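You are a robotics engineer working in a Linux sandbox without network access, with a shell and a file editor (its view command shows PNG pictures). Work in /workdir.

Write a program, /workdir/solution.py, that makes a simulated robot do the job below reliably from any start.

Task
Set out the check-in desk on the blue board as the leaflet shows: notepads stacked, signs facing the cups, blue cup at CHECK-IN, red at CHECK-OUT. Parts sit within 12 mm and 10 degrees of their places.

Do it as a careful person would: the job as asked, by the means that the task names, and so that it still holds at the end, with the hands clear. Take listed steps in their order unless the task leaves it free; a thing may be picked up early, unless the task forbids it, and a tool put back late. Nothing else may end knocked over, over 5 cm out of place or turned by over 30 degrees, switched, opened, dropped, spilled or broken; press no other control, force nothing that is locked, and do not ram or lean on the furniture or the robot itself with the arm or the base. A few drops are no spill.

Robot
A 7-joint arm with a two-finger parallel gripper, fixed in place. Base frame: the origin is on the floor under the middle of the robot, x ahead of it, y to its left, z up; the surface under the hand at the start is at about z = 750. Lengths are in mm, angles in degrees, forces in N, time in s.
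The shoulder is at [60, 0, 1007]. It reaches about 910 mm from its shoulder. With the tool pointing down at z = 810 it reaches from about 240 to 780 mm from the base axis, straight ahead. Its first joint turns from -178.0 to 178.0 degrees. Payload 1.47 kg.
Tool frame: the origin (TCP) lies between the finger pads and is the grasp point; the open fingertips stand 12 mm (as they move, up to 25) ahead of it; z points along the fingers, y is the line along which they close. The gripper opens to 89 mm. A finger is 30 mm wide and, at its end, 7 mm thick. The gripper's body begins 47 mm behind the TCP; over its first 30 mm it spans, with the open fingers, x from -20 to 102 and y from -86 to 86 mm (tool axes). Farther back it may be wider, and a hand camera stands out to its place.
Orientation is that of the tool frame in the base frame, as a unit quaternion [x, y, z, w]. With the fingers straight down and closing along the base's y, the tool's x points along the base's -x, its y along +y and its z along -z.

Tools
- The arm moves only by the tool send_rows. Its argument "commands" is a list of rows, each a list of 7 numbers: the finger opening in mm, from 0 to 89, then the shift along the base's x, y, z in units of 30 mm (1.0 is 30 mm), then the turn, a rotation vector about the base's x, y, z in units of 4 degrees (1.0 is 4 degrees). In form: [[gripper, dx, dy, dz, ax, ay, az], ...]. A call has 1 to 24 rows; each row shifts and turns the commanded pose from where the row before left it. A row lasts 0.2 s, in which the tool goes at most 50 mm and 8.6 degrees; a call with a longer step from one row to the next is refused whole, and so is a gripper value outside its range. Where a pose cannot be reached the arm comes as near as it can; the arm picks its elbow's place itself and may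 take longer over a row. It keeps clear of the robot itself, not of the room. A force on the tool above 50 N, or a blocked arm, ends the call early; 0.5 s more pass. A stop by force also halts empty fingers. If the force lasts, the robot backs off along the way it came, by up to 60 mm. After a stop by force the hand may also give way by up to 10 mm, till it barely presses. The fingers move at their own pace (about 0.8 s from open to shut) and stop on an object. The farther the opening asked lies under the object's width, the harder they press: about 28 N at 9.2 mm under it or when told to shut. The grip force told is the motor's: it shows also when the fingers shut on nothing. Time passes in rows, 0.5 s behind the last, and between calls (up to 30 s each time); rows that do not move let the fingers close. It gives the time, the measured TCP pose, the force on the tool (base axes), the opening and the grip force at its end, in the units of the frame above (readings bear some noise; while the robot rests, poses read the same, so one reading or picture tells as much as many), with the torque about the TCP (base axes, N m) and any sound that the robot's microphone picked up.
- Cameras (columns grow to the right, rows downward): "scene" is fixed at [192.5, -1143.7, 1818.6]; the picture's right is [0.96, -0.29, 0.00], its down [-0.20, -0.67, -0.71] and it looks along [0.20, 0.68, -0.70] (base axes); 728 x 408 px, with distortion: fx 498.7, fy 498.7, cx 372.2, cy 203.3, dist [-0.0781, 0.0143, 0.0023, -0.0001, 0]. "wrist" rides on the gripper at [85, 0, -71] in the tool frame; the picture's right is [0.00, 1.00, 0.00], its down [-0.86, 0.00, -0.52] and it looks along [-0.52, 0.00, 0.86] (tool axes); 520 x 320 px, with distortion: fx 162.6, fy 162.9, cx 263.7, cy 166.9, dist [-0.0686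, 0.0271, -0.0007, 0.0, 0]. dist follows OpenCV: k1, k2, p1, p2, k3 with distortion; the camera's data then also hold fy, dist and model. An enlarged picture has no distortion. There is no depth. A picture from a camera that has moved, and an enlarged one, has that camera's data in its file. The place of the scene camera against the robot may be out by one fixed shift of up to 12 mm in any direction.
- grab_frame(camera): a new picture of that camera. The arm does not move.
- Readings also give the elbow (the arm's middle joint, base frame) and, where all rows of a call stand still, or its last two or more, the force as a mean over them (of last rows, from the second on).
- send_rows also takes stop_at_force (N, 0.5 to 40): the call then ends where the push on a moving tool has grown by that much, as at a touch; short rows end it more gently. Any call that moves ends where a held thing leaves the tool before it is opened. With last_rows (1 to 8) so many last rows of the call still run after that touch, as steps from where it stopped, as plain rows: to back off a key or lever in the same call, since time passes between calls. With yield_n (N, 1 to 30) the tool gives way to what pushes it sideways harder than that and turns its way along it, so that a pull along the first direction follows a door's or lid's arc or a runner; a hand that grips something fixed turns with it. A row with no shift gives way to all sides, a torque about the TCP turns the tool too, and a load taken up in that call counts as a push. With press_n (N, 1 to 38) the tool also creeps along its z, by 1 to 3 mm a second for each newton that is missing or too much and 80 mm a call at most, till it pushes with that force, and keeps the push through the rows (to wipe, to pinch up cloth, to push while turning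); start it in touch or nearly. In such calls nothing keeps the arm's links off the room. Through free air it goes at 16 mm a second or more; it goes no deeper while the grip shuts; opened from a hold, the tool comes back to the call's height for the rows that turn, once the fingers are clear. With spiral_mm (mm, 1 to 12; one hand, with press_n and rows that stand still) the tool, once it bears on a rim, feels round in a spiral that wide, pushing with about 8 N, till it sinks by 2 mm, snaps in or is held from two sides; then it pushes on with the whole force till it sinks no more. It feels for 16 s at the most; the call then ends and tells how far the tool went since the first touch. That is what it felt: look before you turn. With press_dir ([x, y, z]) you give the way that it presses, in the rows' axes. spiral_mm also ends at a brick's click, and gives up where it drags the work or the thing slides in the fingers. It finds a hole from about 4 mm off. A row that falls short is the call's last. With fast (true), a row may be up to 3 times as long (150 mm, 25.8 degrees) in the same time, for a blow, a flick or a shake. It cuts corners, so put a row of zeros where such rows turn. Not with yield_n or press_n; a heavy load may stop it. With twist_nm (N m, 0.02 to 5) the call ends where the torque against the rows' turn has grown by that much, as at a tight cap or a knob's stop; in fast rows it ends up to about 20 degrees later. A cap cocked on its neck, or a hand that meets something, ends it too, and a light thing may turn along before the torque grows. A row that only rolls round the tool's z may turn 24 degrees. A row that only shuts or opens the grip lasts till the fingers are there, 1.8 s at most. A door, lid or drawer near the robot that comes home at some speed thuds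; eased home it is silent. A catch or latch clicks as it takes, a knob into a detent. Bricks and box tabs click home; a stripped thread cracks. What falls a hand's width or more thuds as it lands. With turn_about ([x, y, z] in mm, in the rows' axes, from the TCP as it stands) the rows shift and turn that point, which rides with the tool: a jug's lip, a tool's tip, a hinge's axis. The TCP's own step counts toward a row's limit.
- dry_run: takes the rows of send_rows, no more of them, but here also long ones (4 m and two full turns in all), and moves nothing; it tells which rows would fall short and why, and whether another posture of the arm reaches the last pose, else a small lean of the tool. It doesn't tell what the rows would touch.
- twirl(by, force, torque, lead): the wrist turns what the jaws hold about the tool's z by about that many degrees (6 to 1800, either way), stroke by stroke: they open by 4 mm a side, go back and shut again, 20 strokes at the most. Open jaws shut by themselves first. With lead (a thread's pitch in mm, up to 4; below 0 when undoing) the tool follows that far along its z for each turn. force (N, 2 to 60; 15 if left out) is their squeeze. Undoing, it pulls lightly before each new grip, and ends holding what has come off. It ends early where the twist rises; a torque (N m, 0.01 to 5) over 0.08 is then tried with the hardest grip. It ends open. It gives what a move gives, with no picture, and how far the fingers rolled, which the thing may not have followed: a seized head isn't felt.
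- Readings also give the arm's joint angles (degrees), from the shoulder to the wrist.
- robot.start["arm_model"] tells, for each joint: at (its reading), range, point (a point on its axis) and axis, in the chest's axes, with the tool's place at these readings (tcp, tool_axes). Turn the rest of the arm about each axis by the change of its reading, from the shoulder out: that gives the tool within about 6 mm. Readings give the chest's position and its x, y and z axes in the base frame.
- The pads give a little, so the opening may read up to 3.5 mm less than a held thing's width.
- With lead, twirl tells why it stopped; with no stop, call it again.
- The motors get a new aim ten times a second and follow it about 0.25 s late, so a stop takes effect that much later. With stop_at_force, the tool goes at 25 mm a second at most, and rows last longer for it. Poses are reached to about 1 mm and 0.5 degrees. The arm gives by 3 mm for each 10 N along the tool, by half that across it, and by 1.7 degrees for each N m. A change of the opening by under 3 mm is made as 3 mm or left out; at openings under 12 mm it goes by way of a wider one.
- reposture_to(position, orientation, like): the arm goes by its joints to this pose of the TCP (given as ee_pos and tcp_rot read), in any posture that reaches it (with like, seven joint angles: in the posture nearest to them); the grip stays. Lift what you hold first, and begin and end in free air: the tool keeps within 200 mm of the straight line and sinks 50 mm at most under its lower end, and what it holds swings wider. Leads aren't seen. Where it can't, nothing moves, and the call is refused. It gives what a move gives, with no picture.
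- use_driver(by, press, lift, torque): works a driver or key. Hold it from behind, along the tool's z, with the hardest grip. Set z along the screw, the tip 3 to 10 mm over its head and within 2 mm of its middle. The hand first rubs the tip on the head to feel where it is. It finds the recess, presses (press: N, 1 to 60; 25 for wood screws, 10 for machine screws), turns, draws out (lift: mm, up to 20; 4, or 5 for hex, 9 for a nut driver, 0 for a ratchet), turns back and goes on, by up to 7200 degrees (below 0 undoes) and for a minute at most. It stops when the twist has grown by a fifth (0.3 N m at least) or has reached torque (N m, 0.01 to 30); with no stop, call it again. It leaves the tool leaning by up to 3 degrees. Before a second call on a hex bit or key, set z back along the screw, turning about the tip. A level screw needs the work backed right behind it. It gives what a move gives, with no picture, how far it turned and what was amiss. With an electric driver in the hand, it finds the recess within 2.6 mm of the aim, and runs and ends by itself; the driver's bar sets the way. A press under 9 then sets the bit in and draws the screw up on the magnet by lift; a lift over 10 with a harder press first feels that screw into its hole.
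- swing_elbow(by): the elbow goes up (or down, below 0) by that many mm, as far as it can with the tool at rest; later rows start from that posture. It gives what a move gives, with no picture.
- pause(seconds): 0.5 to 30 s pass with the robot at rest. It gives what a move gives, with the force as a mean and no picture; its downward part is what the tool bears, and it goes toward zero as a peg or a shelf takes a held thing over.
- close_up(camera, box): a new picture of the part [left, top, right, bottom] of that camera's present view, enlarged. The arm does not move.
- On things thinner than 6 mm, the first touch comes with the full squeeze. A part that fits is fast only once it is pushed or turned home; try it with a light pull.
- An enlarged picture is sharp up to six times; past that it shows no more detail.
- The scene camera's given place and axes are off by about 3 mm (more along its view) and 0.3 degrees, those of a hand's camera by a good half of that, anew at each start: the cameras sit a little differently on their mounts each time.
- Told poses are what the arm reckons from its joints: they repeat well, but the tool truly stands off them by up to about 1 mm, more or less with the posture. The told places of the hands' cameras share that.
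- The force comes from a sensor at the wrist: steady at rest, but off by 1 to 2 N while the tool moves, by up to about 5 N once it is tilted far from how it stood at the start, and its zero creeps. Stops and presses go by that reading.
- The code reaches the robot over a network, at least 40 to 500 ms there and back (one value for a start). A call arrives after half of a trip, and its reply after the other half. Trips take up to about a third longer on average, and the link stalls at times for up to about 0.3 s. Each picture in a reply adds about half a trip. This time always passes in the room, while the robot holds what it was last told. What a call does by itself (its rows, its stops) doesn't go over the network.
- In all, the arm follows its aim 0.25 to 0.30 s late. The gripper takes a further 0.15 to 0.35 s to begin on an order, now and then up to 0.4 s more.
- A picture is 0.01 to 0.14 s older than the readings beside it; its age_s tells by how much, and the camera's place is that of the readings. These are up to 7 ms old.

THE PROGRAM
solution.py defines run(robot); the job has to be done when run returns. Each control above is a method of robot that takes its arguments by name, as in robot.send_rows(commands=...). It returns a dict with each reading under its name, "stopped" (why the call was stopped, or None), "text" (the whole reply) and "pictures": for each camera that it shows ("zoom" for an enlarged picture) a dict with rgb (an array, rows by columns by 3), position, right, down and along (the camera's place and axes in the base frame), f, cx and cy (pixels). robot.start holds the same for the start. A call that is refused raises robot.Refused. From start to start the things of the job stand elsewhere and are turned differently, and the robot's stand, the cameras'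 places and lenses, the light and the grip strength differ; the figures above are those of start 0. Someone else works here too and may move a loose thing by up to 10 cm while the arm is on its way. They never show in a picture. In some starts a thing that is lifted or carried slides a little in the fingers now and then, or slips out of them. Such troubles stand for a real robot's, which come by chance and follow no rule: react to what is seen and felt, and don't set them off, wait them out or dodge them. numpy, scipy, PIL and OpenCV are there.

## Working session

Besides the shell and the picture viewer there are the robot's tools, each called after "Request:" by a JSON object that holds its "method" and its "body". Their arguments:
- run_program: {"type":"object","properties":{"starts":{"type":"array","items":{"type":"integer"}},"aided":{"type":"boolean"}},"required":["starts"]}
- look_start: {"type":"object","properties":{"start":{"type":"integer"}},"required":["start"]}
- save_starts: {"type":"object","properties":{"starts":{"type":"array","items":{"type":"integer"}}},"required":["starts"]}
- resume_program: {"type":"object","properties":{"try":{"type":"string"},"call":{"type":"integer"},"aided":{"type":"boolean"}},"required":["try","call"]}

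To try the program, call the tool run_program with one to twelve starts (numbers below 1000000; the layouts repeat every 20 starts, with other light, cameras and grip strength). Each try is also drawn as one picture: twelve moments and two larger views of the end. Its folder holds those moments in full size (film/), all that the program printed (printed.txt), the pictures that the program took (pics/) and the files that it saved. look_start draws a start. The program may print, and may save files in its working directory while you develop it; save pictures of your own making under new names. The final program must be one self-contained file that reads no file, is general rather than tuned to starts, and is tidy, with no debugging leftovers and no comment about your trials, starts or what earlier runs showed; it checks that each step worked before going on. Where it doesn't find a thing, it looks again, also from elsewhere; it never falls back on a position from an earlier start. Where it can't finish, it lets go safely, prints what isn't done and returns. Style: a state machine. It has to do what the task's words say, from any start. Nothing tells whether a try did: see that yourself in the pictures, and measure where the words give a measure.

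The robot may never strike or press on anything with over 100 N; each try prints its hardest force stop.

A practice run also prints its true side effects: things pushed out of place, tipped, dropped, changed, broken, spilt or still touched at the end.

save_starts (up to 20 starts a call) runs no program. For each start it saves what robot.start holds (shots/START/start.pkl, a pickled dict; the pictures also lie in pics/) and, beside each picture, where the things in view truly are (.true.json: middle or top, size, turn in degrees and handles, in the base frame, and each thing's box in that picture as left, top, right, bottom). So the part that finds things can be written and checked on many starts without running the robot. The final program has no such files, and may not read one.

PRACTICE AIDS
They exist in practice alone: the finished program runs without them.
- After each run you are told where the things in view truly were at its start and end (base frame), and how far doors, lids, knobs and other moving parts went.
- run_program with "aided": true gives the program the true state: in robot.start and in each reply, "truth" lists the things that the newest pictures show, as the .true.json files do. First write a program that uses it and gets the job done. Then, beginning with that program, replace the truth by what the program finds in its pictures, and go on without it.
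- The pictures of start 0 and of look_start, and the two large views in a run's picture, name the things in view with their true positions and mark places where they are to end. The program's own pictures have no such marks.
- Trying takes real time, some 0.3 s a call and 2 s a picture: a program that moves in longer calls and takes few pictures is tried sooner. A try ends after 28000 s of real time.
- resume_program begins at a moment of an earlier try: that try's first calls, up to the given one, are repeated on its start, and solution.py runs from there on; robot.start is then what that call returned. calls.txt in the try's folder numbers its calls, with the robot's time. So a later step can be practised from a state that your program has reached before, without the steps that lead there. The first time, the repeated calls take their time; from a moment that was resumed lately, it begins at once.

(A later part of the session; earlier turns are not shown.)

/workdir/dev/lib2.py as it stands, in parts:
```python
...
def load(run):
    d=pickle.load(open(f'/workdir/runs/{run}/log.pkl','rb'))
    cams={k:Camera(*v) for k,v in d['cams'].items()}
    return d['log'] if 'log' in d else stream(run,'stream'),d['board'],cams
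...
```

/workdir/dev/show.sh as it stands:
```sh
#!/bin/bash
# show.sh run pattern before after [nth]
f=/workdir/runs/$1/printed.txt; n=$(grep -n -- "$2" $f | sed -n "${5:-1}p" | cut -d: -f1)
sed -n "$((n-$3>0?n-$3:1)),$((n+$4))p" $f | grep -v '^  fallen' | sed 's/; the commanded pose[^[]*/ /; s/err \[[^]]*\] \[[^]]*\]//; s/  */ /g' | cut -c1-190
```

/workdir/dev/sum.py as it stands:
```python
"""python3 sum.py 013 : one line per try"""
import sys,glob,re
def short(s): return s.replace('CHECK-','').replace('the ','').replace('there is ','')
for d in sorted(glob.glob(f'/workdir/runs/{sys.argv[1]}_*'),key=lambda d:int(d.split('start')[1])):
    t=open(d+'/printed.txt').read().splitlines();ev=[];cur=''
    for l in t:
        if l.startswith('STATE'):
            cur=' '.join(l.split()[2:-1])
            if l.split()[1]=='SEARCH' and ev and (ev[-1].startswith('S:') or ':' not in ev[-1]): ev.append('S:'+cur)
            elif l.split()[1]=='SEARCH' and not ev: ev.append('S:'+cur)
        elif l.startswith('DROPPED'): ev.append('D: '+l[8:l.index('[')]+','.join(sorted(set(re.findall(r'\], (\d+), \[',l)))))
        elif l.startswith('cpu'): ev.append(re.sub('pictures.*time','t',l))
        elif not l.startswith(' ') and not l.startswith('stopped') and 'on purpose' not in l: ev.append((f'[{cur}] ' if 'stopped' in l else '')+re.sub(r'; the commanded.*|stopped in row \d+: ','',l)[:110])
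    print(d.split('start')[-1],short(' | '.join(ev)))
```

Request:
{"method": "run_program", "body": {"starts": [120,121,122,123,124,125,126,127,128,129,130,131], "aided": true}}

```text
start 120: the program ran to its end; ended at 845 s after 571 calls; force stops 0; side effects: none; picture: runs/023_start120/film.png
truly, at the start (base frame, mm): mesh pen pot middle [509.0, -446.0, 800.0], turned -98.0 degrees; whiteboard eraser middle [535.0, 257.0, 769.0], turned -2.0 degrees; yellow notepad middle [321.0, 317.0, 792.0], turned -95.0 degrees; yellow notepad middle [335.0, -530.0, 792.0], turned -93.0 degrees; hand gel middle [714.0, -262.0, 802.0], turned -98.0 degrees; check-in sign middle [737.0, -454.0, 770.0], turned -163.0 degrees; check-out sign middle [729.0, 240.0, 770.0], turned -4.0 degrees; cup holder middle [708.0, -15.0, 765.0], turned -86.0 degrees; blue paper cup middle [706.0, 123.0, 790.0], turned -89.0 degrees; cup holder middle [692.0, -160.0, 765.0], turned -92.0 degrees; red paper cup middle [706.0, 123.0, 798.0], turned -89.0 degrees; desk board middle [445.0, -100.0, 773.0], turned -90.0 degrees
truly, at the end (base frame, mm): mesh pen pot middle [560.0, 99.0, 806.0], turned -41.0 degrees; whiteboard eraser middle [560.0, -302.0, 775.0], turned 1.0 degrees; yellow notepad middle [542.0, -100.0, 788.0], turned -90.0 degrees; yellow notepad middle [542.0, -101.0, 782.0], turned -90.0 degrees; hand gel middle [305.0, -101.0, 808.0], turned 108.0 degrees; check-in sign middle [396.0, 51.0, 756.0], turned -90.0 degrees; check-out sign middle [395.0, -252.0, 756.0], turned -91.0 degrees; cup holder middle [304.0, 50.0, 771.0], turned -73.0 degrees; blue paper cup middle [304.0, 50.0, 800.0], turned -85.0 degrees; cup holder middle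 [306.0, -250.0, 771.0], turned 178.0 degrees; red paper cup middle [306.0, -250.0, 800.0], turned -142.0 degrees; check-in sign face middle [378.0, 51.0, 779.0], turned to -1.0 degrees (shut -55.0, open 60.0); notepad rest middle [321.0, 317.0, 770.0], turned -95.0 degrees; desk board middle [445.0, -100.0, 773.0], turned -90.0 degrees; left notepad cover middle [542.0, -101.0, 791.0], turned to -0.0 degrees (shut 0.0, open 182.0); check-out sign face middle [377.0, -251.0, 779.0], turned to -1.0 degrees (shut -55.0, open 60.0)
truly, parts that move: left notepad cover turns from 0 (shut) to 182 (open) degrees: -0 at the start, -0 to -0 on the way, -0 at the end; right notepad cover turns from 0 (shut) to 182 (open) degrees: -0 at the start, -0 to -0 on the way, -0 at the end; check-out sign face turns from -55 (shut) to 60 (open) degrees: -0.9 at the start, -2.4 to 5 on the way, -1 at the end; check-in sign face turns from -55 (shut) to 60 (open) degrees: -0.9 at the start, -2.2 to 5.1 on the way, -1 at the end

start 121: the program ran to its end; ended at 884 s after 574 calls; force stops 0; side effects: none; picture: runs/023_start121/film.png
truly, at the start (base frame, mm): mesh pen pot middle [538.0, -431.0, 800.0], turned -98.0 degrees; whiteboard eraser middle [530.0, 308.0, 769.0], turned -10.0 degrees; yellow notepad middle [330.0, 396.0, 792.0], turned -87.0 degrees; yellow notepad middle [335.0, -475.0, 792.0], turned -108.0 degrees; hand gel middle [691.0, -204.0, 802.0], turned -81.0 degrees; check-in sign middle [724.0, -413.0, 770.0], turned 178.0 degrees; check-out sign middle [725.0, 311.0, 770.0], turned 6.0 degrees; cup holder middle [721.0, 44.0, 765.0], turned -74.0 degrees; blue paper cup middle [723.0, 179.0, 790.0], turned -71.0 degrees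; cup holder middle [714.0, -127.0, 765.0], turned -87.0 degrees; red paper cup middle [723.0, 179.0, 798.0], turned -71.0 degrees; desk board middle [445.0, -50.0, 773.0], turned -90.0 degrees; right notepad cover middle [334.0, -475.0, 795.0], turned to -0.0 degrees (shut 0.0, open 182.0)
truly, at the end (base frame, mm): mesh pen pot middle [559.0, 151.0, 806.0], turned -58.0 degrees; whiteboard eraser middle [561.0, -251.0, 775.0], turned 0.0 degrees; yellow notepad middle [542.0, -51.0, 788.0], turned -90.0 degrees; yellow notepad middle [542.0, -53.0, 782.0], turned -90.0 degrees; hand gel middle [305.0, -51.0, 808.0], turned -70.0 degrees; check-in sign middle [399.0, 100.0, 756.0], turned -89.0 degrees; check-out sign middle [397.0, -201.0, 756.0], turned -91.0 degrees; cup holder middle [304.0, 99.0, 771.0], turned -86.0 degrees; blue paper cup middle [304.0, 97.0, 800.0], turned -125.0 degrees; cup holder middle [305.0, -200.0, 771.0], turned -115.0 degrees; red paper cup middle [305.0, -202.0, 800.0], turned 174.0 degrees; check-in sign face middle [381.0, 99.0, 779.0], turned to -0.7 degrees (shut -55.0, open 60.0); desk board middle [445.0, -50.0, 773.0], turned -90.0 degrees; left notepad cover middle [542.0, -52.0, 791.0], turned to -0.0 degrees (shut 0.0, open 182.0); right notepad cover middle [542.0, -53.0, 785.0], turned to -0.0 degrees (shut 0.0, open 182.0); notepad rest middle [330.0, 396.0, 770.0], turned -87.0 degrees
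truly, parts that move: right notepad cover turns from 0 (shut) to 182 (open) degrees: -0 at the start, -0 to -0 on the way, -0 at the end; left notepad cover turns from 0 (shut) to 182 (open) degrees: -0 at the start, -0 to -0 on the way, -0 at the end; check-in sign face turns from -55 (shut) to 60 (open) degrees: -0.9 at the start, -1.7 to 5.1 on the way, -0.7 at the end; check-out sign face turns from -55 (shut) to 60 (open) degrees: -0.9 at the start, -2.5 to 5.6 on the way, -1 at the end

start 122: the program ran to its end; ended at 1276 s after 788 calls; force stops 0; side effects: none; picture: runs/023_start122/film.png
truly, at the start (base frame, mm): mesh pen pot middle [521.0, -404.0, 800.0], turned -85.0 degrees; whiteboard eraser middle [536.0, 337.0, 769.0], turned 5.0 degrees; yellow notepad middle [330.0, 390.0, 792.0], turned -88.0 degrees; yellow notepad middle [328.0, -465.0, 792.0], turned -85.0 degrees; hand gel middle [705.0, -239.0, 802.0], turned -97.0 degrees; check-in sign middle [731.0, -405.0, 770.0], turned 162.0 degrees; check-out sign middle [745.0, 287.0, 770.0], turned 11.0 degrees; cup holder middle [702.0, 11.0, 765.0], turned -79.0 degrees; blue paper cup middle [715.0, 164.0, 790.0], turned -93.0 degrees; cup holder middle [715.0, -94.0, 765.0], turned -82.0 degrees; red paper cup middle [715.0, 164.0, 798.0], turned -93.0 degrees; left notepad cover middle [330.0, 389.0, 795.0], turned to -0.0 degrees (shut 0.0, open 182.0); desk board middle [445.0, -50.0, 773.0], turned -90.0 degrees; check-out sign face middle [748.0, 269.0, 793.0], turned to -0.9 degrees (shut -55.0, open 60.0); sign rest middle [745.0, 287.0, 760.0], turned -170.0 degrees
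truly, at the end (base frame, mm): mesh pen pot middle [562.0, 146.0, 806.0], turned -36.0 degrees; whiteboard eraser middle [559.0, -250.0, 775.0], turned 0.0 degrees; yellow notepad middle [502.0, -22.0, 758.0], turned -79.0 degrees; yellow notepad middle [660.0, -97.0, 782.0], turned -99.0 degrees; hand gel middle [305.0, -51.0, 802.0], turned 7.0 degrees; check-in sign middle [738.0, -421.0, 770.0], turned 170.0 degrees; check-out sign middle [745.0, 287.0, 770.0], turned 11.0 degrees; cup holder middle [804.0, -17.0, 765.0], turned -36.0 degrees; blue paper cup middle [824.0, 140.0, 790.0], turned -41.0 degrees; cup holder middle [789.0, -118.0, 765.0], turned -53.0 degrees; red paper cup middle [824.0, 140.0, 798.0], turned -41.0 degrees; left notepad cover middle [502.0, -23.0, 761.0], turned to -0.0 degrees (shut 0.0, open 182.0); notepad rest middle [330.0, 390.0, 770.0], turned -88.0 degrees; desk board middle [564.0, -81.0, 773.0], turned -99.0 degrees
truly, parts that move: left notepad cover turns from 0 (shut) to 182 (open) degrees: -0 at the start, -0 to 0.1 on the way, -0 at the end; check-out sign face turns from -55 (shut) to 60 (open) degrees: -0.9 at the start, -0.9 to -0.9 on the way, -0.9 at the end; right notepad cover turns from 0 (shut) to 182 (open) degrees: -0 at the start, -0 to -0 on the way, -0 at the end; check-in sign face turns from -55 (shut) to 60 (open) degrees: -0.9 at the start, -0.9 to -0.2 on the way, -0.2 at the end

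start 123: the program ran to its end; ended at 1079 s after 678 calls; force stops 0; side effects: none; picture: runs/023_start123/film.png
truly, at the start (base frame, mm): mesh pen pot middle [509.0, -384.0, 800.0], turned -88.0 degrees; whiteboard eraser middle [521.0, 324.0, 769.0], turned -7.0 degrees; yellow notepad middle [336.0, 364.0, 792.0], turned -85.0 degrees; yellow notepad middle [324.0, -467.0, 792.0], turned -97.0 degrees; hand gel middle [728.0, -230.0, 802.0], turned -75.0 degrees; check-in sign middle [696.0, -404.0, 770.0], turned 162.0 degrees; check-out sign middle [733.0, 300.0, 770.0], turned -5.0 degrees; cup holder middle [699.0, 29.0, 765.0], turned -83.0 degrees; blue paper cup middle [712.0, 171.0, 790.0], turned -68.0 degrees; cup holder middle [710.0, -124.0, 765.0], turned -103.0 degrees; red paper cup middle [712.0, 171.0, 798.0], turned -68.0 degrees; desk board middle [445.0, -50.0, 773.0], turned -90.0 degrees; right notepad cover middle [324.0, -468.0, 795.0], turned to -0.0 degrees (shut 0.0, open 182.0); check-in sign face middle [702.0, -387.0, 793.0], turned to -0.9 degrees (shut -55.0, open 60.0); notepad rest middle [324.0, -467.0, 770.0], turned -97.0 degrees; sign rest middle [696.0, -404.0, 760.0], turned -18.0 degrees
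truly, at the end (base frame, mm): mesh pen pot middle [560.0, 148.0, 806.0], turned -29.0 degrees; whiteboard eraser middle [562.0, -251.0, 775.0], turned -1.0 degrees; yellow notepad middle [543.0, -49.0, 788.0], turned -90.0 degrees; yellow notepad middle [543.0, -51.0, 782.0], turned -90.0 degrees; hand gel middle [685.0, -127.0, 771.0], turned 9.0 degrees; check-in sign middle [395.0, 98.0, 756.0], turned -90.0 degrees; check-out sign middle [397.0, -200.0, 756.0], turned -90.0 degrees; cup holder middle [306.0, 100.0, 771.0], turned -63.0 degrees; blue paper cup middle [305.0, 101.0, 800.0], turned -57.0 degrees; cup holder middle [305.0, -201.0, 771.0], turned -130.0 degrees; red paper cup middle [305.0, -201.0, 800.0], turned -118.0 degrees; check-in sign face middle [377.0, 98.0, 779.0], turned to -1.0 degrees (shut -55.0, open 60.0); desk board middle [445.0, -50.0, 773.0], turned -90.0 degrees; notepad rest middle [336.0, 364.0, 770.0], turned -85.0 degrees; left notepad cover middle [543.0, -50.0, 791.0], turned to -0.0 degrees (shut 0.0, open 182.0); check-out sign face middle [379.0, -200.0, 779.0], turned to -1.0 degrees (shut -55.0, open 60.0)
truly, parts that move: right notepad cover turns from 0 (shut) to 182 (open) degrees: -0 at the start, -0 to -0 on the way, -0 at the end; check-in sign face turns from -55 (shut) to 60 (open) degrees: -0.9 at the start, -2.7 to 6.3 on the way, -1 at the end; left notepad cover turns from 0 (shut) to 182 (open) degrees: -0 at the start, -0 to -0 on the way, -0 at the end; check-out sign face turns from -55 (shut) to 60 (open) degrees: -0.9 at the start, -2.2 to 5 on the way, -1 at the end

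start 124: the program ran to its end; ended at 1208 s after 766 calls; force stops 0; side effects: none; picture: runs/023_start124/film.png
truly, at the start (base frame, mm): mesh pen pot middle [500.0, -442.0, 800.0], turned -91.0 degrees; whiteboard eraser middle [534.0, 281.0, 769.0], turned -9.0 degrees; yellow notepad middle [321.0, 322.0, 792.0], turned -80.0 degrees; yellow notepad middle [334.0, -516.0, 792.0], turned -85.0 degrees; hand gel middle [710.0, -273.0, 802.0], turned -77.0 degrees; check-in sign middle [710.0, -464.0, 770.0], turned -165.0 degrees; check-out sign middle [743.0, 235.0, 770.0], turned -2.0 degrees; cup holder middle [715.0, -4.0, 765.0], turned -126.0 degrees; blue paper cup middle [719.0, 101.0, 790.0], turned -81.0 degrees; cup holder middle [743.0, -175.0, 765.0], turned -99.0 degrees; red paper cup middle [719.0, 101.0, 798.0], turned -81.0 degrees; left notepad cover middle [321.0, 321.0, 795.0], turned to -0.0 degrees (shut 0.0, open 182.0); desk board middle [445.0, -100.0, 773.0], turned -90.0 degrees; notepad rest middle [321.0, 322.0, 770.0], turned -80.0 degrees; check-out sign face middle [743.0, 217.0, 793.0], turned to -0.9 degrees (shut -55.0, open 60.0); sign rest middle [743.0, 235.0, 760.0], turned 177.0 degrees
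truly, at the end (base frame, mm): mesh pen pot middle [561.0, 100.0, 806.0], turned -33.0 degrees; whiteboard eraser middle [558.0, -300.0, 775.0], turned 0.0 degrees; yellow notepad middle [542.0, -100.0, 788.0], turned -90.0 degrees; yellow notepad middle [542.0, -103.0, 782.0], turned -90.0 degrees; hand gel middle [304.0, -101.0, 808.0], turned -137.0 degrees; check-in sign middle [394.0, 50.0, 756.0], turned -90.0 degrees; check-out sign middle [396.0, -251.0, 756.0], turned -90.0 degrees; cup holder middle [305.0, 49.0, 771.0], turned -96.0 degrees; blue paper cup middle [304.0, 50.0, 800.0], turned -79.0 degrees; cup holder middle [305.0, -251.0, 771.0], turned -131.0 degrees; red paper cup middle [305.0, -252.0, 800.0], turned -138.0 degrees; check-in sign face middle [376.0, 50.0, 779.0], turned to -0.8 degrees (shut -55.0, open 60.0); notepad rest middle [321.0, 322.0, 770.0], turned -80.0 degrees; desk board middle [445.0, -100.0, 773.0], turned -90.0 degrees; left notepad cover middle [542.0, -100.0, 791.0], turned to -0.0 degrees (shut 0.0, open 182.0); right notepad cover middle [542.0, -104.0, 785.0], turned to -0.0 degrees (shut 0.0, open 182.0)
truly, parts that move: left notepad cover turns from 0 (shut) to 182 (open) degrees: -0 at the start, -0 to -0 on the way, -0 at the end; check-out sign face turns from -55 (shut) to 60 (open) degrees: -0.9 at the start, -2.5 to 5 on the way, -0.8 at the end; right notepad cover turns from 0 (shut) to 182 (open) degrees: -0 at the start, -0 to -0 on the way, -0 at the end; check-in sign face turns from -55 (shut) to 60 (open) degrees: -0.9 at the start, -6.1 to 5.3 on the way, -0.8 at the end

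start 125: the program ran to its end; ended at 856 s after 565 calls; force stops 0; side effects: none; picture: runs/023_start125/film.png
truly, at the start (base frame, mm): mesh pen pot middle [528.0, -432.0, 800.0], turned -89.0 degrees; whiteboard eraser middle [517.0, 266.0, 769.0], turned 28.0 degrees; yellow notepad middle [336.0, 346.0, 792.0], turned -92.0 degrees; yellow notepad middle [343.0, -504.0, 792.0], turned -96.0 degrees; hand gel middle [714.0, -275.0, 802.0], turned -108.0 degrees; check-in sign middle [710.0, -453.0, 770.0], turned 161.0 degrees; check-out sign middle [742.0, 241.0, 770.0], turned -5.0 degrees; cup holder middle [703.0, -51.0, 765.0], turned -83.0 degrees; blue paper cup middle [737.0, 113.0, 790.0], turned -78.0 degrees; cup holder middle [734.0, -156.0, 765.0], turned -69.0 degrees; red paper cup middle [737.0, 113.0, 798.0], turned -78.0 degrees; right notepad cover middle [343.0, -505.0, 795.0], turned to -0.0 degrees (shut 0.0, open 182.0); notepad rest middle [343.0, -504.0, 770.0], turned -96.0 degrees; desk board middle [445.0, -100.0, 773.0], turned -90.0 degrees
truly, at the end (base frame, mm): mesh pen pot middle [559.0, 101.0, 806.0], turned -37.0 degrees; whiteboard eraser middle [561.0, -300.0, 775.0], turned 0.0 degrees; yellow notepad middle [543.0, -98.0, 788.0], turned -90.0 degrees; yellow notepad middle [543.0, -101.0, 782.0], turned -90.0 degrees; hand gel middle [305.0, -100.0, 808.0], turned -137.0 degrees; check-in sign middle [397.0, 51.0, 756.0], turned -90.0 degrees; check-out sign middle [398.0, -251.0, 756.0], turned -89.0 degrees; cup holder middle [305.0, 50.0, 771.0], turned -67.0 degrees; blue paper cup middle [304.0, 50.0, 800.0], turned -121.0 degrees; cup holder middle [306.0, -251.0, 771.0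], turned -102.0 degrees; red paper cup middle [307.0, -251.0, 800.0], turned -179.0 degrees; check-in sign face middle [379.0, 51.0, 779.0], turned to -1.3 degrees (shut -55.0, open 60.0); notepad rest middle [336.0, 346.0, 770.0], turned -92.0 degrees; desk board middle [445.0, -100.0, 773.0], turned -90.0 degrees; left notepad cover middle [543.0, -99.0, 791.0], turned to -0.0 degrees (shut 0.0, open 182.0); check-out sign face middle [380.0, -251.0, 779.0], turned to -0.7 degrees (shut -55.0, open 60.0)
truly, parts that move: right notepad cover turns from 0 (shut) to 182 (open) degrees: -0 at the start, -0 to -0 on the way, -0 at the end; left notepad cover turns from 0 (shut) to 182 (open) degrees: -0 at the start, -0 to -0 on the way, -0 at the end; check-out sign face turns from -55 (shut) to 60 (open) degrees: -0.9 at the start, -2.7 to 4.9 on the way, -0.7 at the end; check-in sign face turns from -55 (shut) to 60 (open) degrees: -0.9 at the start, -2.8 to 6.8 on the way, -1.3 at the end

start 126: the program ran to its end; ended at 981 s after 575 calls; force stops 0; side effects: none; picture: runs/023_start126/film.png
truly, at the start (base frame, mm): mesh pen pot middle [536.0, -436.0, 800.0], turned -93.0 degrees; whiteboard eraser middle [517.0, 251.0, 769.0], turned 26.0 degrees; yellow notepad middle [325.0, 293.0, 792.0], turned -90.0 degrees; yellow notepad middle [326.0, -509.0, 792.0], turned -80.0 degrees; hand gel middle [703.0, -293.0, 802.0], turned -95.0 degrees; check-in sign middle [732.0, -449.0, 770.0], turned 172.0 degrees; check-out sign middle [727.0, 244.0, 770.0], turned 1.0 degrees; cup holder middle [715.0, -7.0, 765.0], turned -55.0 degrees; blue paper cup middle [705.0, 112.0, 790.0], turned -90.0 degrees; cup holder middle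 [731.0, -145.0, 765.0], turned -88.0 degrees; red paper cup middle [705.0, 112.0, 798.0], turned -90.0 degrees; left notepad cover middle [325.0, 292.0, 795.0], turned to -0.0 degrees (shut 0.0, open 182.0); check-out sign face middle [728.0, 226.0, 793.0], turned to -0.9 degrees (shut -55.0, open 60.0)
truly, at the end (base frame, mm): mesh pen pot middle [560.0, 99.0, 806.0], turned -39.0 degrees; whiteboard eraser middle [561.0, -304.0, 775.0], turned 1.0 degrees; yellow notepad middle [542.0, -103.0, 788.0], turned -90.0 degrees; yellow notepad middle [542.0, -101.0, 782.0], turned -90.0 degrees; hand gel middle [304.0, -100.0, 808.0], turned -136.0 degrees; check-in sign middle [397.0, 52.0, 756.0], turned -90.0 degrees; check-out sign middle [395.0, -250.0, 756.0], turned -90.0 degrees; cup holder middle [306.0, 51.0, 771.0], turned -43.0 degrees; blue paper cup middle [306.0, 53.0, 800.0], turned -85.0 degrees; cup holder middle [306.0, -250.0, 771.0], turned -149.0 degrees; red paper cup middle [307.0, -249.0, 800.0], turned -142.0 degrees; check-in sign face middle [378.0, 52.0, 780.0], turned to -0.5 degrees (shut -55.0, open 60.0); notepad rest middle [325.0, 293.0, 770.0], turned -90.0 degrees; desk board middle [445.0, -100.0, 773.0], turned -90.0 degrees; left notepad cover middle [542.0, -103.0, 791.0], turned to -0.0 degrees (shut 0.0, open 182.0); check-out sign face middle [377.0, -250.0, 780.0], turned to -0.6 degrees (shut -55.0, open 60.0)
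truly, parts that move: left notepad cover turns from 0 (shut) to 182 (open) degrees: -0 at the start, -0 to -0 on the way, -0 at the end; check-out sign face turns from -55 (shut) to 60 (open) degrees: -0.9 at the start, -2.4 to 5.1 on the way, -0.6 at the end; right notepad cover turns from 0 (shut) to 182 (open) degrees: -0 at the start, -0 to -0 on the way, -0 at the end; check-in sign face turns from -55 (shut) to 60 (open) degrees: -0.9 at the start, -2.8 to 5 on the way, -0.5 at the end

start 127: the program ran to its end; ended at 1036 s after 584 calls; force stops 0; side effects: none; picture: runs/023_start127/film.png
truly, at the start (base frame, mm): mesh pen pot middle [525.0, -460.0, 800.0], turned -90.0 degrees; whiteboard eraser middle [522.0, 280.0, 769.0], turned -9.0 degrees; yellow notepad middle [338.0, 297.0, 792.0], turned -90.0 degrees; yellow notepad middle [337.0, -525.0, 792.0], turned -113.0 degrees; hand gel middle [740.0, -256.0, 802.0], turned -109.0 degrees; check-in sign middle [703.0, -451.0, 770.0], turned -169.0 degrees; check-out sign middle [731.0, 262.0, 770.0], turned 5.0 degrees; cup holder middle [737.0, -34.0, 765.0], turned -89.0 degrees; blue paper cup middle [727.0, 90.0, 790.0], turned -88.0 degrees; cup holder middle [716.0, -154.0, 765.0], turned -92.0 degrees; red paper cup middle [727.0, 90.0, 798.0], turned -88.0 degrees; left notepad cover middle [338.0, 296.0, 795.0], turned to -0.0 degrees (shut 0.0, open 182.0); notepad rest middle [338.0, 297.0, 770.0], turned -90.0 degrees; check-out sign face middle [733.0, 244.0, 793.0], turned to -0.9 degrees (shut -55.0, open 60.0); sign rest middle [731.0, 262.0, 760.0], turned -176.0 degrees; desk board middle [445.0, -100.0, 773.0], turned -90.0 degrees
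truly, at the end (base frame, mm): mesh pen pot middle [559.0, 100.0, 806.0], turned -37.0 degrees; whiteboard eraser middle [559.0, -302.0, 775.0], turned 0.0 degrees; yellow notepad middle [542.0, -99.0, 788.0], turned -90.0 degrees; yellow notepad middle [542.0, -101.0, 782.0], turned -90.0 degrees; hand gel middle [306.0, -100.0, 808.0], turned -108.0 degrees; check-in sign middle [397.0, 49.0, 756.0], turned -90.0 degrees; check-out sign middle [395.0, -250.0, 756.0], turned -90.0 degrees; cup holder middle [305.0, 50.0, 771.0], turned -75.0 degrees; blue paper cup middle [304.0, 50.0, 800.0], turned -59.0 degrees; cup holder middle [305.0, -251.0, 771.0], turned -125.0 degrees; red paper cup middle [305.0, -251.0, 800.0], turned -118.0 degrees; check-in sign face middle [379.0, 50.0, 779.0], turned to -0.6 degrees (shut -55.0, open 60.0); notepad rest middle [338.0, 297.0, 770.0], turned -90.0 degrees; desk board middle [445.0, -100.0, 773.0], turned -90.0 degrees; left notepad cover middle [542.0, -100.0, 791.0], turned to -0.0 degrees (shut 0.0, open 182.0); right notepad cover middle [542.0, -102.0, 785.0], turned to -0.0 degrees (shut 0.0, open 182.0)
truly, parts that move: left notepad cover turns from 0 (shut) to 182 (open) degrees: -0 at the start, -0 to -0 on the way, -0 at the end; check-out sign face turns from -55 (shut) to 60 (open) degrees: -0.9 at the start, -2.8 to 5 on the way, -0.7 at the end; right notepad cover turns from 0 (shut) to 182 (open) degrees: -0 at the start, -0 to -0 on the way, -0 at the end; check-in sign face turns from -55 (shut) to 60 (open) degrees: -0.9 at the start, -2.7 to 5 on the way, -0.6 at the end

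start 128: the program ran to its end; ended at 1733 s after 827 calls; force stops 0; side effects: desk cup is still touched; picture: runs/023_start128/film.png
truly, at the start (base frame, mm): mesh pen pot middle [523.0, -462.0, 800.0], turned -85.0 degrees; whiteboard eraser middle [514.0, 264.0, 769.0], turned 21.0 degrees; yellow notepad middle [329.0, 347.0, 792.0], turned -93.0 degrees; yellow notepad middle [348.0, -519.0, 792.0], turned -82.0 degrees; hand gel middle [742.0, -259.0, 802.0], turned -85.0 degrees; check-in sign middle [697.0, -458.0, 770.0], turned -168.0 degrees; check-out sign middle [737.0, 235.0, 770.0], turned 9.0 degrees; cup holder middle [731.0, -58.0, 765.0], turned -91.0 degrees; blue paper cup middle [724.0, 75.0, 790.0], turned -95.0 degrees; cup holder middle [722.0, -179.0, 765.0], turned -107.0 degrees; red paper cup middle [724.0, 75.0, 798.0], turned -95.0 degrees; left notepad cover middle [329.0, 346.0, 795.0], turned to -0.0 degrees (shut 0.0, open 182.0); notepad rest middle [329.0, 347.0, 770.0], turned -93.0 degrees
truly, at the end (base frame, mm): mesh pen pot middle [558.0, 102.0, 806.0], turned -30.0 degrees; whiteboard eraser middle [560.0, -299.0, 775.0], turned 0.0 degrees; yellow notepad middle [542.0, -100.0, 782.0], turned -90.0 degrees; yellow notepad middle [540.0, -97.0, 788.0], turned -90.0 degrees; hand gel middle [304.0, -99.0, 808.0], turned -147.0 degrees; check-in sign middle [394.0, 50.0, 756.0], turned -90.0 degrees; check-out sign middle [396.0, -251.0, 756.0], turned -90.0 degrees; cup holder middle [305.0, 51.0, 771.0], turned -75.0 degrees; blue paper cup middle [304.0, 52.0, 800.0], turned -91.0 degrees; cup holder middle [305.0, -250.0, 771.0], turned 154.0 degrees; red paper cup middle [178.0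, -13.0, 762.0], turned -33.0 degrees; check-in sign face middle [376.0, 50.0, 779.0], turned to -1.5 degrees (shut -55.0, open 60.0); notepad rest middle [329.0, 347.0, 770.0], turned -93.0 degrees; desk board middle [445.0, -100.0, 773.0], turned -90.0 degrees; right notepad cover middle [540.0, -98.0, 791.0], turned to -0.0 degrees (shut 0.0, open 182.0); left notepad cover middle [542.0, -101.0, 785.0], turned to -0.0 degrees (shut 0.0, open 182.0)
truly, parts that move: left notepad cover turns from 0 (shut) to 182 (open) degrees: -0 at the start, -0 to -0 on the way, -0 at the end; right notepad cover turns from 0 (shut) to 182 (open) degrees: -0 at the start, -0 to -0 on the way, -0 at the end; check-out sign face turns from -55 (shut) to 60 (open) degrees: -0.9 at the start, -2.5 to 5 on the way, -0.7 at the end; check-in sign face turns from -55 (shut) to 60 (open) degrees: -0.9 at the start, -2.2 to 5.3 on the way, -1.5 at the end

start 129: the program ran to its end; ended at 1275 s after 798 calls; force stops 0; side effects: none; picture: runs/023_start129/film.png
truly, at the start (base frame, mm): mesh pen pot middle [535.0, -443.0, 800.0], turned -91.0 degrees; whiteboard eraser middle [531.0, 278.0, 769.0], turned -6.0 degrees; yellow notepad middle [335.0, 323.0, 792.0], turned -82.0 degrees; yellow notepad middle [324.0, -528.0, 792.0], turned -81.0 degrees; hand gel middle [700.0, -295.0, 802.0], turned -107.0 degrees; check-in sign middle [712.0, -463.0, 770.0], turned 161.0 degrees; check-out sign middle [738.0, 222.0, 770.0], turned 1.0 degrees; cup holder middle [713.0, -19.0, 765.0], turned -73.0 degrees; blue paper cup middle [714.0, 111.0, 790.0], turned -96.0 degrees; cup holder middle [717.0, -170.0, 765.0], turned -87.0 degrees; red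 paper cup middle [714.0, 111.0, 798.0], turned -96.0 degrees; left notepad cover middle [335.0, 322.0, 795.0], turned to -0.0 degrees (shut 0.0, open 182.0); desk board middle [445.0, -100.0, 773.0], turned -90.0 degrees
truly, at the end (base frame, mm): mesh pen pot middle [560.0, 98.0, 806.0], turned -38.0 degrees; whiteboard eraser middle [562.0, -299.0, 775.0], turned 0.0 degrees; yellow notepad middle [542.0, -102.0, 782.0], turned -90.0 degrees; yellow notepad middle [542.0, -101.0, 788.0], turned -90.0 degrees; hand gel middle [305.0, -99.0, 808.0], turned -164.0 degrees; check-in sign middle [554.0, -252.0, 779.0], turned -172.0 degrees; check-out sign middle [397.0, -252.0, 756.0], turned -90.0 degrees; cup holder middle [304.0, 50.0, 771.0], turned -62.0 degrees; blue paper cup middle [303.0, 50.0, 800.0], turned -94.0 degrees; cup holder middle [305.0, -248.0, 771.0], turned -120.0 degrees; red paper cup middle [306.0, -247.0, 800.0], turned -149.0 degrees; notepad rest middle [335.0, 323.0, 770.0], turned -82.0 degrees; desk board middle [445.0, -100.0, 773.0], turned -90.0 degrees; right notepad cover middle [542.0, -102.0, 791.0], turned to -0.0 degrees (shut 0.0, open 182.0); left notepad cover middle [542.0, -103.0, 785.0], turned to -0.0 degrees (shut 0.0, open 182.0); check-out sign face middle [379.0, -252.0, 779.0], turned to -1.3 degrees (shut -55.0, open 60.0)
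truly, parts that move: left notepad cover turns from 0 (shut) to 182 (open) degrees: -0 at the start, -0 to -0 on the way, -0 at the end; right notepad cover turns from 0 (shut) to 182 (open) degrees: -0 at the start, -0 to -0 on the way, -0 at the end; check-out sign face turns from -55 (shut) to 60 (open) degrees: -0.9 at the start, -31.7 to 6.8 on the way, -1.3 at the end; check-in sign face turns from -55 (shut) to 60 (open) degrees: -0.9 at the start, -32.7 to 4.5 on the way, 1.9 at the end

start 130: the program ran to its end; ended at 864 s after 550 calls; force stops 0; side effects: none; picture: runs/023_start130/film.png
truly, at the start (base frame, mm): mesh pen pot middle [520.0, -445.0, 800.0], turned -91.0 degrees; whiteboard eraser middle [525.0, 262.0, 769.0], turned -1.0 degrees; yellow notepad middle [327.0, 338.0, 792.0], turned -89.0 degrees; yellow notepad middle [366.0, -539.0, 792.0], turned -93.0 degrees; hand gel middle [731.0, -261.0, 802.0], turned -84.0 degrees; check-in sign middle [695.0, -456.0, 770.0], turned 159.0 degrees; check-out sign middle [720.0, 231.0, 770.0], turned 1.0 degrees; cup holder middle [723.0, -60.0, 765.0], turned -112.0 degrees; blue paper cup middle [725.0, 73.0, 790.0], turned -115.0 degrees; cup holder middle [743.0, -165.0, 765.0], turned -89.0 degrees; red paper cup middle [725.0, 73.0, 798.0], turned -115.0 degrees; desk board middle [445.0, -100.0, 773.0], turned -90.0 degrees
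truly, at the end (base frame, mm): mesh pen pot middle [558.0, 102.0, 806.0], turned -38.0 degrees; whiteboard eraser middle [562.0, -300.0, 775.0], turned 0.0 degrees; yellow notepad middle [542.0, -98.0, 782.0], turned -90.0 degrees; yellow notepad middle [542.0, -103.0, 788.0], turned -90.0 degrees; hand gel middle [304.0, -99.0, 808.0], turned -24.0 degrees; check-in sign middle [395.0, 51.0, 756.0], turned -90.0 degrees; check-out sign middle [397.0, -251.0, 756.0], turned -90.0 degrees; cup holder middle [305.0, 50.0, 771.0], turned -95.0 degrees; blue paper cup middle [304.0, 50.0, 800.0], turned -98.0 degrees; cup holder middle [306.0, -251.0, 771.0], turned -91.0 degrees; red paper cup middle [307.0, -251.0, 800.0], turned -155.0 degrees; check-in sign face middle [376.0, 51.0, 780.0], turned to -0.1 degrees (shut -55.0, open 60.0); notepad rest middle [327.0, 338.0, 770.0], turned -89.0 degrees; desk board middle [445.0, -100.0, 773.0], turned -90.0 degrees; right notepad cover middle [542.0, -104.0, 791.0], turned to -0.0 degrees (shut 0.0, open 182.0); left notepad cover middle [542.0, -99.0, 785.0], turned to -0.0 degrees (shut 0.0, open 182.0)
truly, parts that move: left notepad cover turns from 0 (shut) to 182 (open) degrees: -0 at the start, -0 to -0 on the way, -0 at the end; right notepad cover turns from 0 (shut) to 182 (open) degrees: -0 at the start, -0 to -0 on the way, -0 at the end; check-out sign face turns from -55 (shut) to 60 (open) degrees: -0.9 at the start, -2.2 to 6.3 on the way, -0.7 at the end; check-in sign face turns from -55 (shut) to 60 (open) degrees: -0.9 at the start, -2.3 to 5 on the way, -0.1 at the end

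start 131: the program ran to its end; ended at 1081 s after 748 calls; force stops 0; side effects: desk cup broken; picture: runs/023_start131/film.png
truly, at the start (base frame, mm): mesh pen pot middle [511.0, -355.0, 800.0], turned -95.0 degrees; whiteboard eraser middle [530.0, 370.0, 769.0], turned 0.0 degrees; yellow notepad middle [350.0, 400.0, 792.0], turned -88.0 degrees; yellow notepad middle [320.0, -447.0, 792.0], turned -96.0 degrees; hand gel middle [704.0, -185.0, 802.0], turned -98.0 degrees; check-in sign middle [725.0, -341.0, 770.0], turned 178.0 degrees; check-out sign middle [721.0, 354.0, 770.0], turned -3.0 degrees; cup holder middle [701.0, 56.0, 765.0], turned -99.0 degrees; blue paper cup middle [716.0, 210.0, 790.0], turned -107.0 degrees; cup holder middle [721.0, -60.0, 765.0], turned -101.0 degrees; red paper cup middle [716.0, 210.0, 798.0], turned -107.0 degrees; desk board middle [445.0, 0.0, 773.0], turned -90.0 degrees; left notepad cover middle [350.0, 399.0, 795.0], turned to -0.0 degrees (shut 0.0, open 182.0)
truly, at the end (base frame, mm): mesh pen pot middle [561.0, 202.0, 806.0], turned -36.0 degrees; whiteboard eraser middle [560.0, -200.0, 775.0], turned 0.0 degrees; yellow notepad middle [543.0, 4.0, 782.0], turned -90.0 degrees; yellow notepad middle [543.0, 0.0, 788.0], turned -90.0 degrees; hand gel middle [305.0, 0.0, 808.0], turned -82.0 degrees; check-in sign middle [397.0, 150.0, 756.0], turned -90.0 degrees; check-out sign middle [394.0, -149.0, 756.0], turned -90.0 degrees; cup holder middle [749.0, 134.0, 765.0], turned -95.0 degrees; blue paper cup middle [716.0, 210.0, 790.0], turned -108.0 degrees; cup holder middle [304.0, -149.0, 771.0], turned 174.0 degrees; red paper cup middle [684.0, 89.0, 776.0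], turned -164.0 degrees; check-in sign face middle [379.0, 150.0, 779.0], turned to -1.1 degrees (shut -55.0, open 60.0); desk board middle [445.0, 0.0, 773.0], turned -90.0 degrees; right notepad cover middle [543.0, -1.0, 791.0], turned to -0.0 degrees (shut 0.0, open 182.0); left notepad cover middle [543.0, 3.0, 785.0], turned to -0.0 degrees (shut 0.0, open 182.0); check-out sign face middle [376.0, -149.0, 779.0], turned to -1.1 degrees (shut -55.0, open 60.0)
truly, parts that move: left notepad cover turns from 0 (shut) to 182 (open) degrees: -0 at the start, -0 to -0 on the way, -0 at the end; right notepad cover turns from 0 (shut) to 182 (open) degrees: -0 at the start, -0 to -0 on the way, -0 at the end; check-in sign face turns from -55 (shut) to 60 (open) degrees: -0.9 at the start, -2.6 to 5 on the way, -1.1 at the end; check-out sign face turns from -55 (shut) to 60 (open) degrees: -0.9 at the start, -3 to 5.3 on the way, -1.1 at the end
```

```bash
cd /workdir; python3 dev/sum.py 023 | cut -c1-900
```

```text
120 D: IN sign 0 | D: OUT holder 0 | D: hand gel 90 | The desk is set out. | cpu 117 t 844.3 MB 357
121 D: pen pot 0 | [eraser] take: force on tool changed by as much as was asked | D: IN sign 0 | D: hand gel 0 | The desk is set out. | cpu 101 t 882.7 MB 358
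122 D: pen pot 5 | approach: no way to take upper notepad | approach: no way to take lower notepad | approach: no way to take lower notepad | approach: no way to take lower notepad | approach: no way to take upper notepad | approach: no way to take upper notepad | approach: no way to take IN holder | approach: no way to take IN holder | approach: no way to take IN holder | approach: no way to take OUT holder | Not in place: lower notepad, upper notepad, IN sign, OUT sign, IN holder, OUT holder,  | cpu 278 t 1274.4 MB 508
123 [pen pot] take: force on tool changed by as much as was asked | D: IN sign 36 | D: OUT sign 22 | [red cup] carry: held thing left tool | D: hand gel 90 | approach: no way to take hand gel | approach: no way to take hand gel | approach: no way to take hand gel | Not in place: hand gel. | cpu 159 t 1077.5 MB 385
124 D: eraser 65 | D: OUT sign 3 | carry: no free way | D: IN holder 0 | The desk is set out. | cpu 225 t 1206.6 MB 530
125 D: eraser 0 | D: OUT sign 23 | D: blue cup 0 | The desk is set out. | cpu 92 t 854.6 MB 355
126 D: IN sign 16 | D: OUT holder 0 | D: hand gel 36 | The desk is set out. | cpu 104 t 978.9 MB 387
127 D: IN sign 20 | D: blue cup 10 | D: hand gel 0 | The desk is set out. | cpu 146 t 1033.8 MB 376
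128 D: eraser 0 | D: OUT holder 86 | [OUT holder] take: force on tool changed by as much as was asked | D: red cup 65 | take: a pose is out of reach | take: a pose is out of reach | take: a pose is out of reach | take: a pose is out of reach | take: a pose is out of reach | take: a pose is out of reach | take: a pose is out of reach | take: a pose is out of reach | approach: no way to take red cup | Not in place: red cup. | cpu 338 t 1730.7 MB 355
129 D: IN sign 42 | take: IN sign has moved | D: IN holder 0 | approach: no way to take IN sign | D: OUT holder 27 | approach: no way to take IN sign | approach: OUT sign has moved | Not in place: IN sign. | cpu 475 t 1274.0 MB 505
130 D: IN sign 18 | D: OUT sign 14 | D: blue cup 0 | The desk is set out. | cpu 121 t 862.9 MB 356
131 D: pen pot 0 | [eraser] carry: held thing left tool | D: IN sign 26 | approach: IN holder has moved | approach: no way to take IN holder | approach: no way to take IN holder | approach: no way to take IN holder | D: OUT holder 57 | [red cup] carry: held thing left tool | approach: no way to take red cup | approach: no way to take red cup | approach: no way to take red cup | Not in place: IN holder, blue cup, red cup. | cpu 144 t 1080.1 MB 359
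```

```bash
cd /workdir && python3 - <<'E'
import sys;sys.path.insert(0,'dev')
import os;os.chdir('dev')
from lib2 import *
L,B,cams=load('023_start122');last=None
for e in L:
    for t in e['truth']:
        if t['name']=='desk board' and (t['centre'],t['yaw'])!=last: last=(t['centre'],t['yaw']);print(e['tag'],e['time'],last)
E
grep -n STATE runs/023_start122/printed.txt | head -50 | awk '{printf "%s ", $0; if (NR%3==0) print ""}'
```

```text
SURVEY None 3.0 ([445.0, -50.0, 773.0], -90.0)
VERIFY upper notepad 363.1 ([564.0, -81.0, 773.0], -99.0)
1:STATE SURVEY None 0.0 43:STATE CHOOSE None 39.4 44:STATE APPROACH pen pot 39.4 
51:STATE TAKE pen pot 67.6 57:STATE CARRY pen pot 80.0 62:STATE RECOVER pen pot 92.3 
68:STATE CHOOSE pen pot 104.4 69:STATE SEARCH pen pot 104.4 85:STATE CHOOSE pen pot 130.6 
86:STATE APPROACH pen pot 130.6 92:STATE TAKE pen pot 138.4 98:STATE CARRY pen pot 151.2 
101:STATE SET_DOWN pen pot 162.3 105:STATE VERIFY pen pot 171.1 107:STATE CHOOSE pen pot 171.1 
108:STATE APPROACH eraser 171.1 116:STATE TAKE eraser 181.4 122:STATE CARRY eraser 194.1 
125:STATE SET_DOWN eraser 207.0 129:STATE VERIFY eraser 215.6 131:STATE CHOOSE eraser 215.6 
132:STATE APPROACH lower notepad 215.6 140:STATE TAKE lower notepad 228.5 147:STATE CARRY lower notepad 242.8 
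150:STATE SET_DOWN lower notepad 255.4 155:STATE PUSH lower notepad 267.5 166:STATE VERIFY lower notepad 286.9 
168:STATE CHOOSE lower notepad 286.9 169:STATE APPROACH upper notepad 286.9 176:STATE TAKE upper notepad 305.2 
183:STATE CARRY upper notepad 319.6 186:STATE SET_DOWN upper notepad 332.9 191:STATE PUSH upper notepad 343.9 
201:STATE VERIFY upper notepad 363.1 203:STATE CHOOSE upper notepad 363.1 204:STATE SEARCH upper notepad 363.1 
225:STATE CHOOSE upper notepad 396.0 226:STATE APPROACH upper notepad 396.0 229:STATE RECOVER upper notepad 396.0 
230:STATE CHOOSE upper notepad 396.0 231:STATE SEARCH upper notepad 396.0 255:STATE CHOOSE upper notepad 425.9 
256:STATE APPROACH lower notepad 425.9 259:STATE RECOVER lower notepad 425.9 260:STATE CHOOSE lower notepad 425.9 
261:STATE SEARCH lower notepad 425.9 336:STATE CHOOSE lower notepad 552.5 337:STATE SEARCH lower notepad 552.5 
413:STATE CHOOSE lower notepad 695.0 414:STATE APPROACH lower notepad 695.0 
```

```bash
cd /workdir && dev/show.sh 023_start131 "STATE APPROACH red cup" 0 32 1; dev/show.sh 023_start131 "IN holder has moved" 6 24 1 | grep -E "found|confirm|plan"
```

```text
STATE APPROACH red cup 848.8
 plan 24 120 (8.0, 0.0, 80, [0.0, -0.0, -1.0], [-0.0, 0.0, 93.0], [18.0, 52.0, -1.0, 52.0, 1.0, 77.0, 2.0], [304.0, -148.0, 760.0])
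 grip 80 -> 79.6 0.2 F [ 0. -0.2 -0.3] [0.05, 0.01, 0.0] [304.3, -149.1, 849.4]
 repo [583. -68.9 929. ] want [ -5 13 -2 107 -1 60 -12] q [ -6 13 -1 107 -1 60 -12] None
 repo [716.4 209.6 897.7] want [18 52 -1 52 1 77 2] q [18 52 0 52 0 77 2] None
 at [716.4 209.6 897.7] F [ 0. 0.1 -0.3] w 79.6 q [18 52 0 52 0 77 2]
 confirm red cup [716.4 209.8 759.4] 0.75 0.89 1.49 [0.2 0. ] APPROACH ERR [ 0.4 -0.2 1.4 0. ]
STATE TAKE red cup 858.2
 at [716.5 209.4 897.6] F [-0.1 0. -0.3] w 79.6 q [18 52 0 52 0 77 2]
 at [716.5 209.5 852.6] F [ 0.3 0.2 -0.5] w 79.6 q [18 53 0 57 0 70 3]
 confirm red cup [716.5 209.9 759.1] 0.76 0.85 1.18 [0.4 0. ] TAKE ERR [ 0.5 -0.1 1.1 0. ]
 at [716.6 209.7 852.3] F [ 0.2 -0.2 -0.3] w 79.6 q [18 53 0 57 0 70 2]
 grip 56 -> 57.2 3.4 F [ 0.1 -0.1 1.4] [0.02, 0.02, 0.0] [716.7, 209.4, 852.5]
STATE CARRY red cup 869.1
 at [716.7 209.4 867.5] F [ 0. 0. -0.7] w 57.2 q [18 52 0 56 0 72 3]
stopped: stopped in row 13: the held thing left the tool [655.6, 130.9, 937.8] [0.2 0.4 0.1]
carry: stopped in row 13: the held thing left the tool 
STATE RECOVER red cup 878.3
 grip 80 -> 80.1 0.1 F [ 0.1 0.3 -0.3] [-0.03, 0.01, 0.01] [655.5, 131.1, 937.4]
STATE CHOOSE red cup 884.6
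STATE SEARCH red cup 884.6
 repo [607.4 202.6 937. ] want [ 28 26 -1 87 -17 71 58] q [ 28 26 -2 87 -17 71 58] None
 repo [565.7 271.4 956.5] want [ 42 24 -1 92 -36 74 112] q [ 44 24 -3 92 -35 74 111] None
 at [565.7 271.4 956.5] F [-0.3 1.1 0.4] w 80.1 q [ 43 24 -3 92 -35 73 112]
 repo [548.3 174.1 939.7] want [ 30 0 -6 128 -28 36 63] q [ 28 0 -4 128 -28 36 64] None
 repo [478.1 92.1 941.4] want [ 16 -23 -9 163 -20 0 15] q [ 16 -23 -8 163 -22 -1 16] None
 at [478.1 92.1 941.4] F [-0.6 -0.6 -0.8] w 80.1 q [ 17 -23 -10 163 -21 0 16]
 repo [549.5 -3.8 936.6] want [ 6 -7 -6 139 -2 24 -27] q [ 7 -7 -7 139 -2 24 -27] None
 repo [590.2 -37.4 931.9] want [ -5 8 -3 116 17 49 -69] q [ -5 8 -3 116 17 49 -69] None
 repo [633.1 -33.8 956.5] want [ -16 24 0 92 36 74 -112] q [ -17 24 2 92 35 73 -112] None
 at [633.1 -33.8 956.5] F [ 0.1 -0.4 -1.4] w 80.1 q [ -18 24 2 92 36 74 -112]
 repo [626.2 49.7 978.7] want [ -2 22 1 88 18 76 -56] q [ -3 22 2 87 17 76 -55] None
 repo [ 620.8 123.5 1020. ] want [13 19 0 83 0 77 0] q [14 20 -2 83 1 78 0] None
 plan 82 410 (2.2, 0.0, 76, [-0.0, -0.0, -1.0], [0.0, 0.0, 33.0], [6.0, 41.0, -2.0, 79.0, 1.0, 60.0, 34.0], [305.0, 151.0, 756.0])
 confirm CHECK-IN holder [690. 61.4 750.1] 0.09 0.11 2.0 [12.2 0. ] APPROACH ERR [-54. -64.6 0.1 0. ]
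 found? upper notepad 1 (([543.9, -0.6, 786.8]), (-0.0), (0.62), 0.91, (4.1), 0, True) ERR [ 0.9 -0.6 0.8 0. ]
 found? CHECK-IN holder 1 (([685.6, 66.3, 750.1]), (-0.0), (0.02), 0.0, (5.0), 0, True) ERR [-63.4 -67.7 0.1 0. ]
 found? CHECK-OUT holder 1 (([720.8, -60. , 749.9]), (0.0), (0.58), 0.88, (5.0), 0, True) ERR [-0.2 0. -0.1 0. ]
 found? blue cup 1 (([716.2, 209.9, 751.1]), (0.0), (0.65), 0.92, (3.6), 0, True) ERR [ 0.2 -0.1 1.1 0. ]
 found? CHECK-IN holder 3 (([749.3, 133.9, 750.1]), (-0.0), (0.57), 0.96, (4.7), 0, True) ERR [ 0.3 -0.1 0.1 0. ]
```

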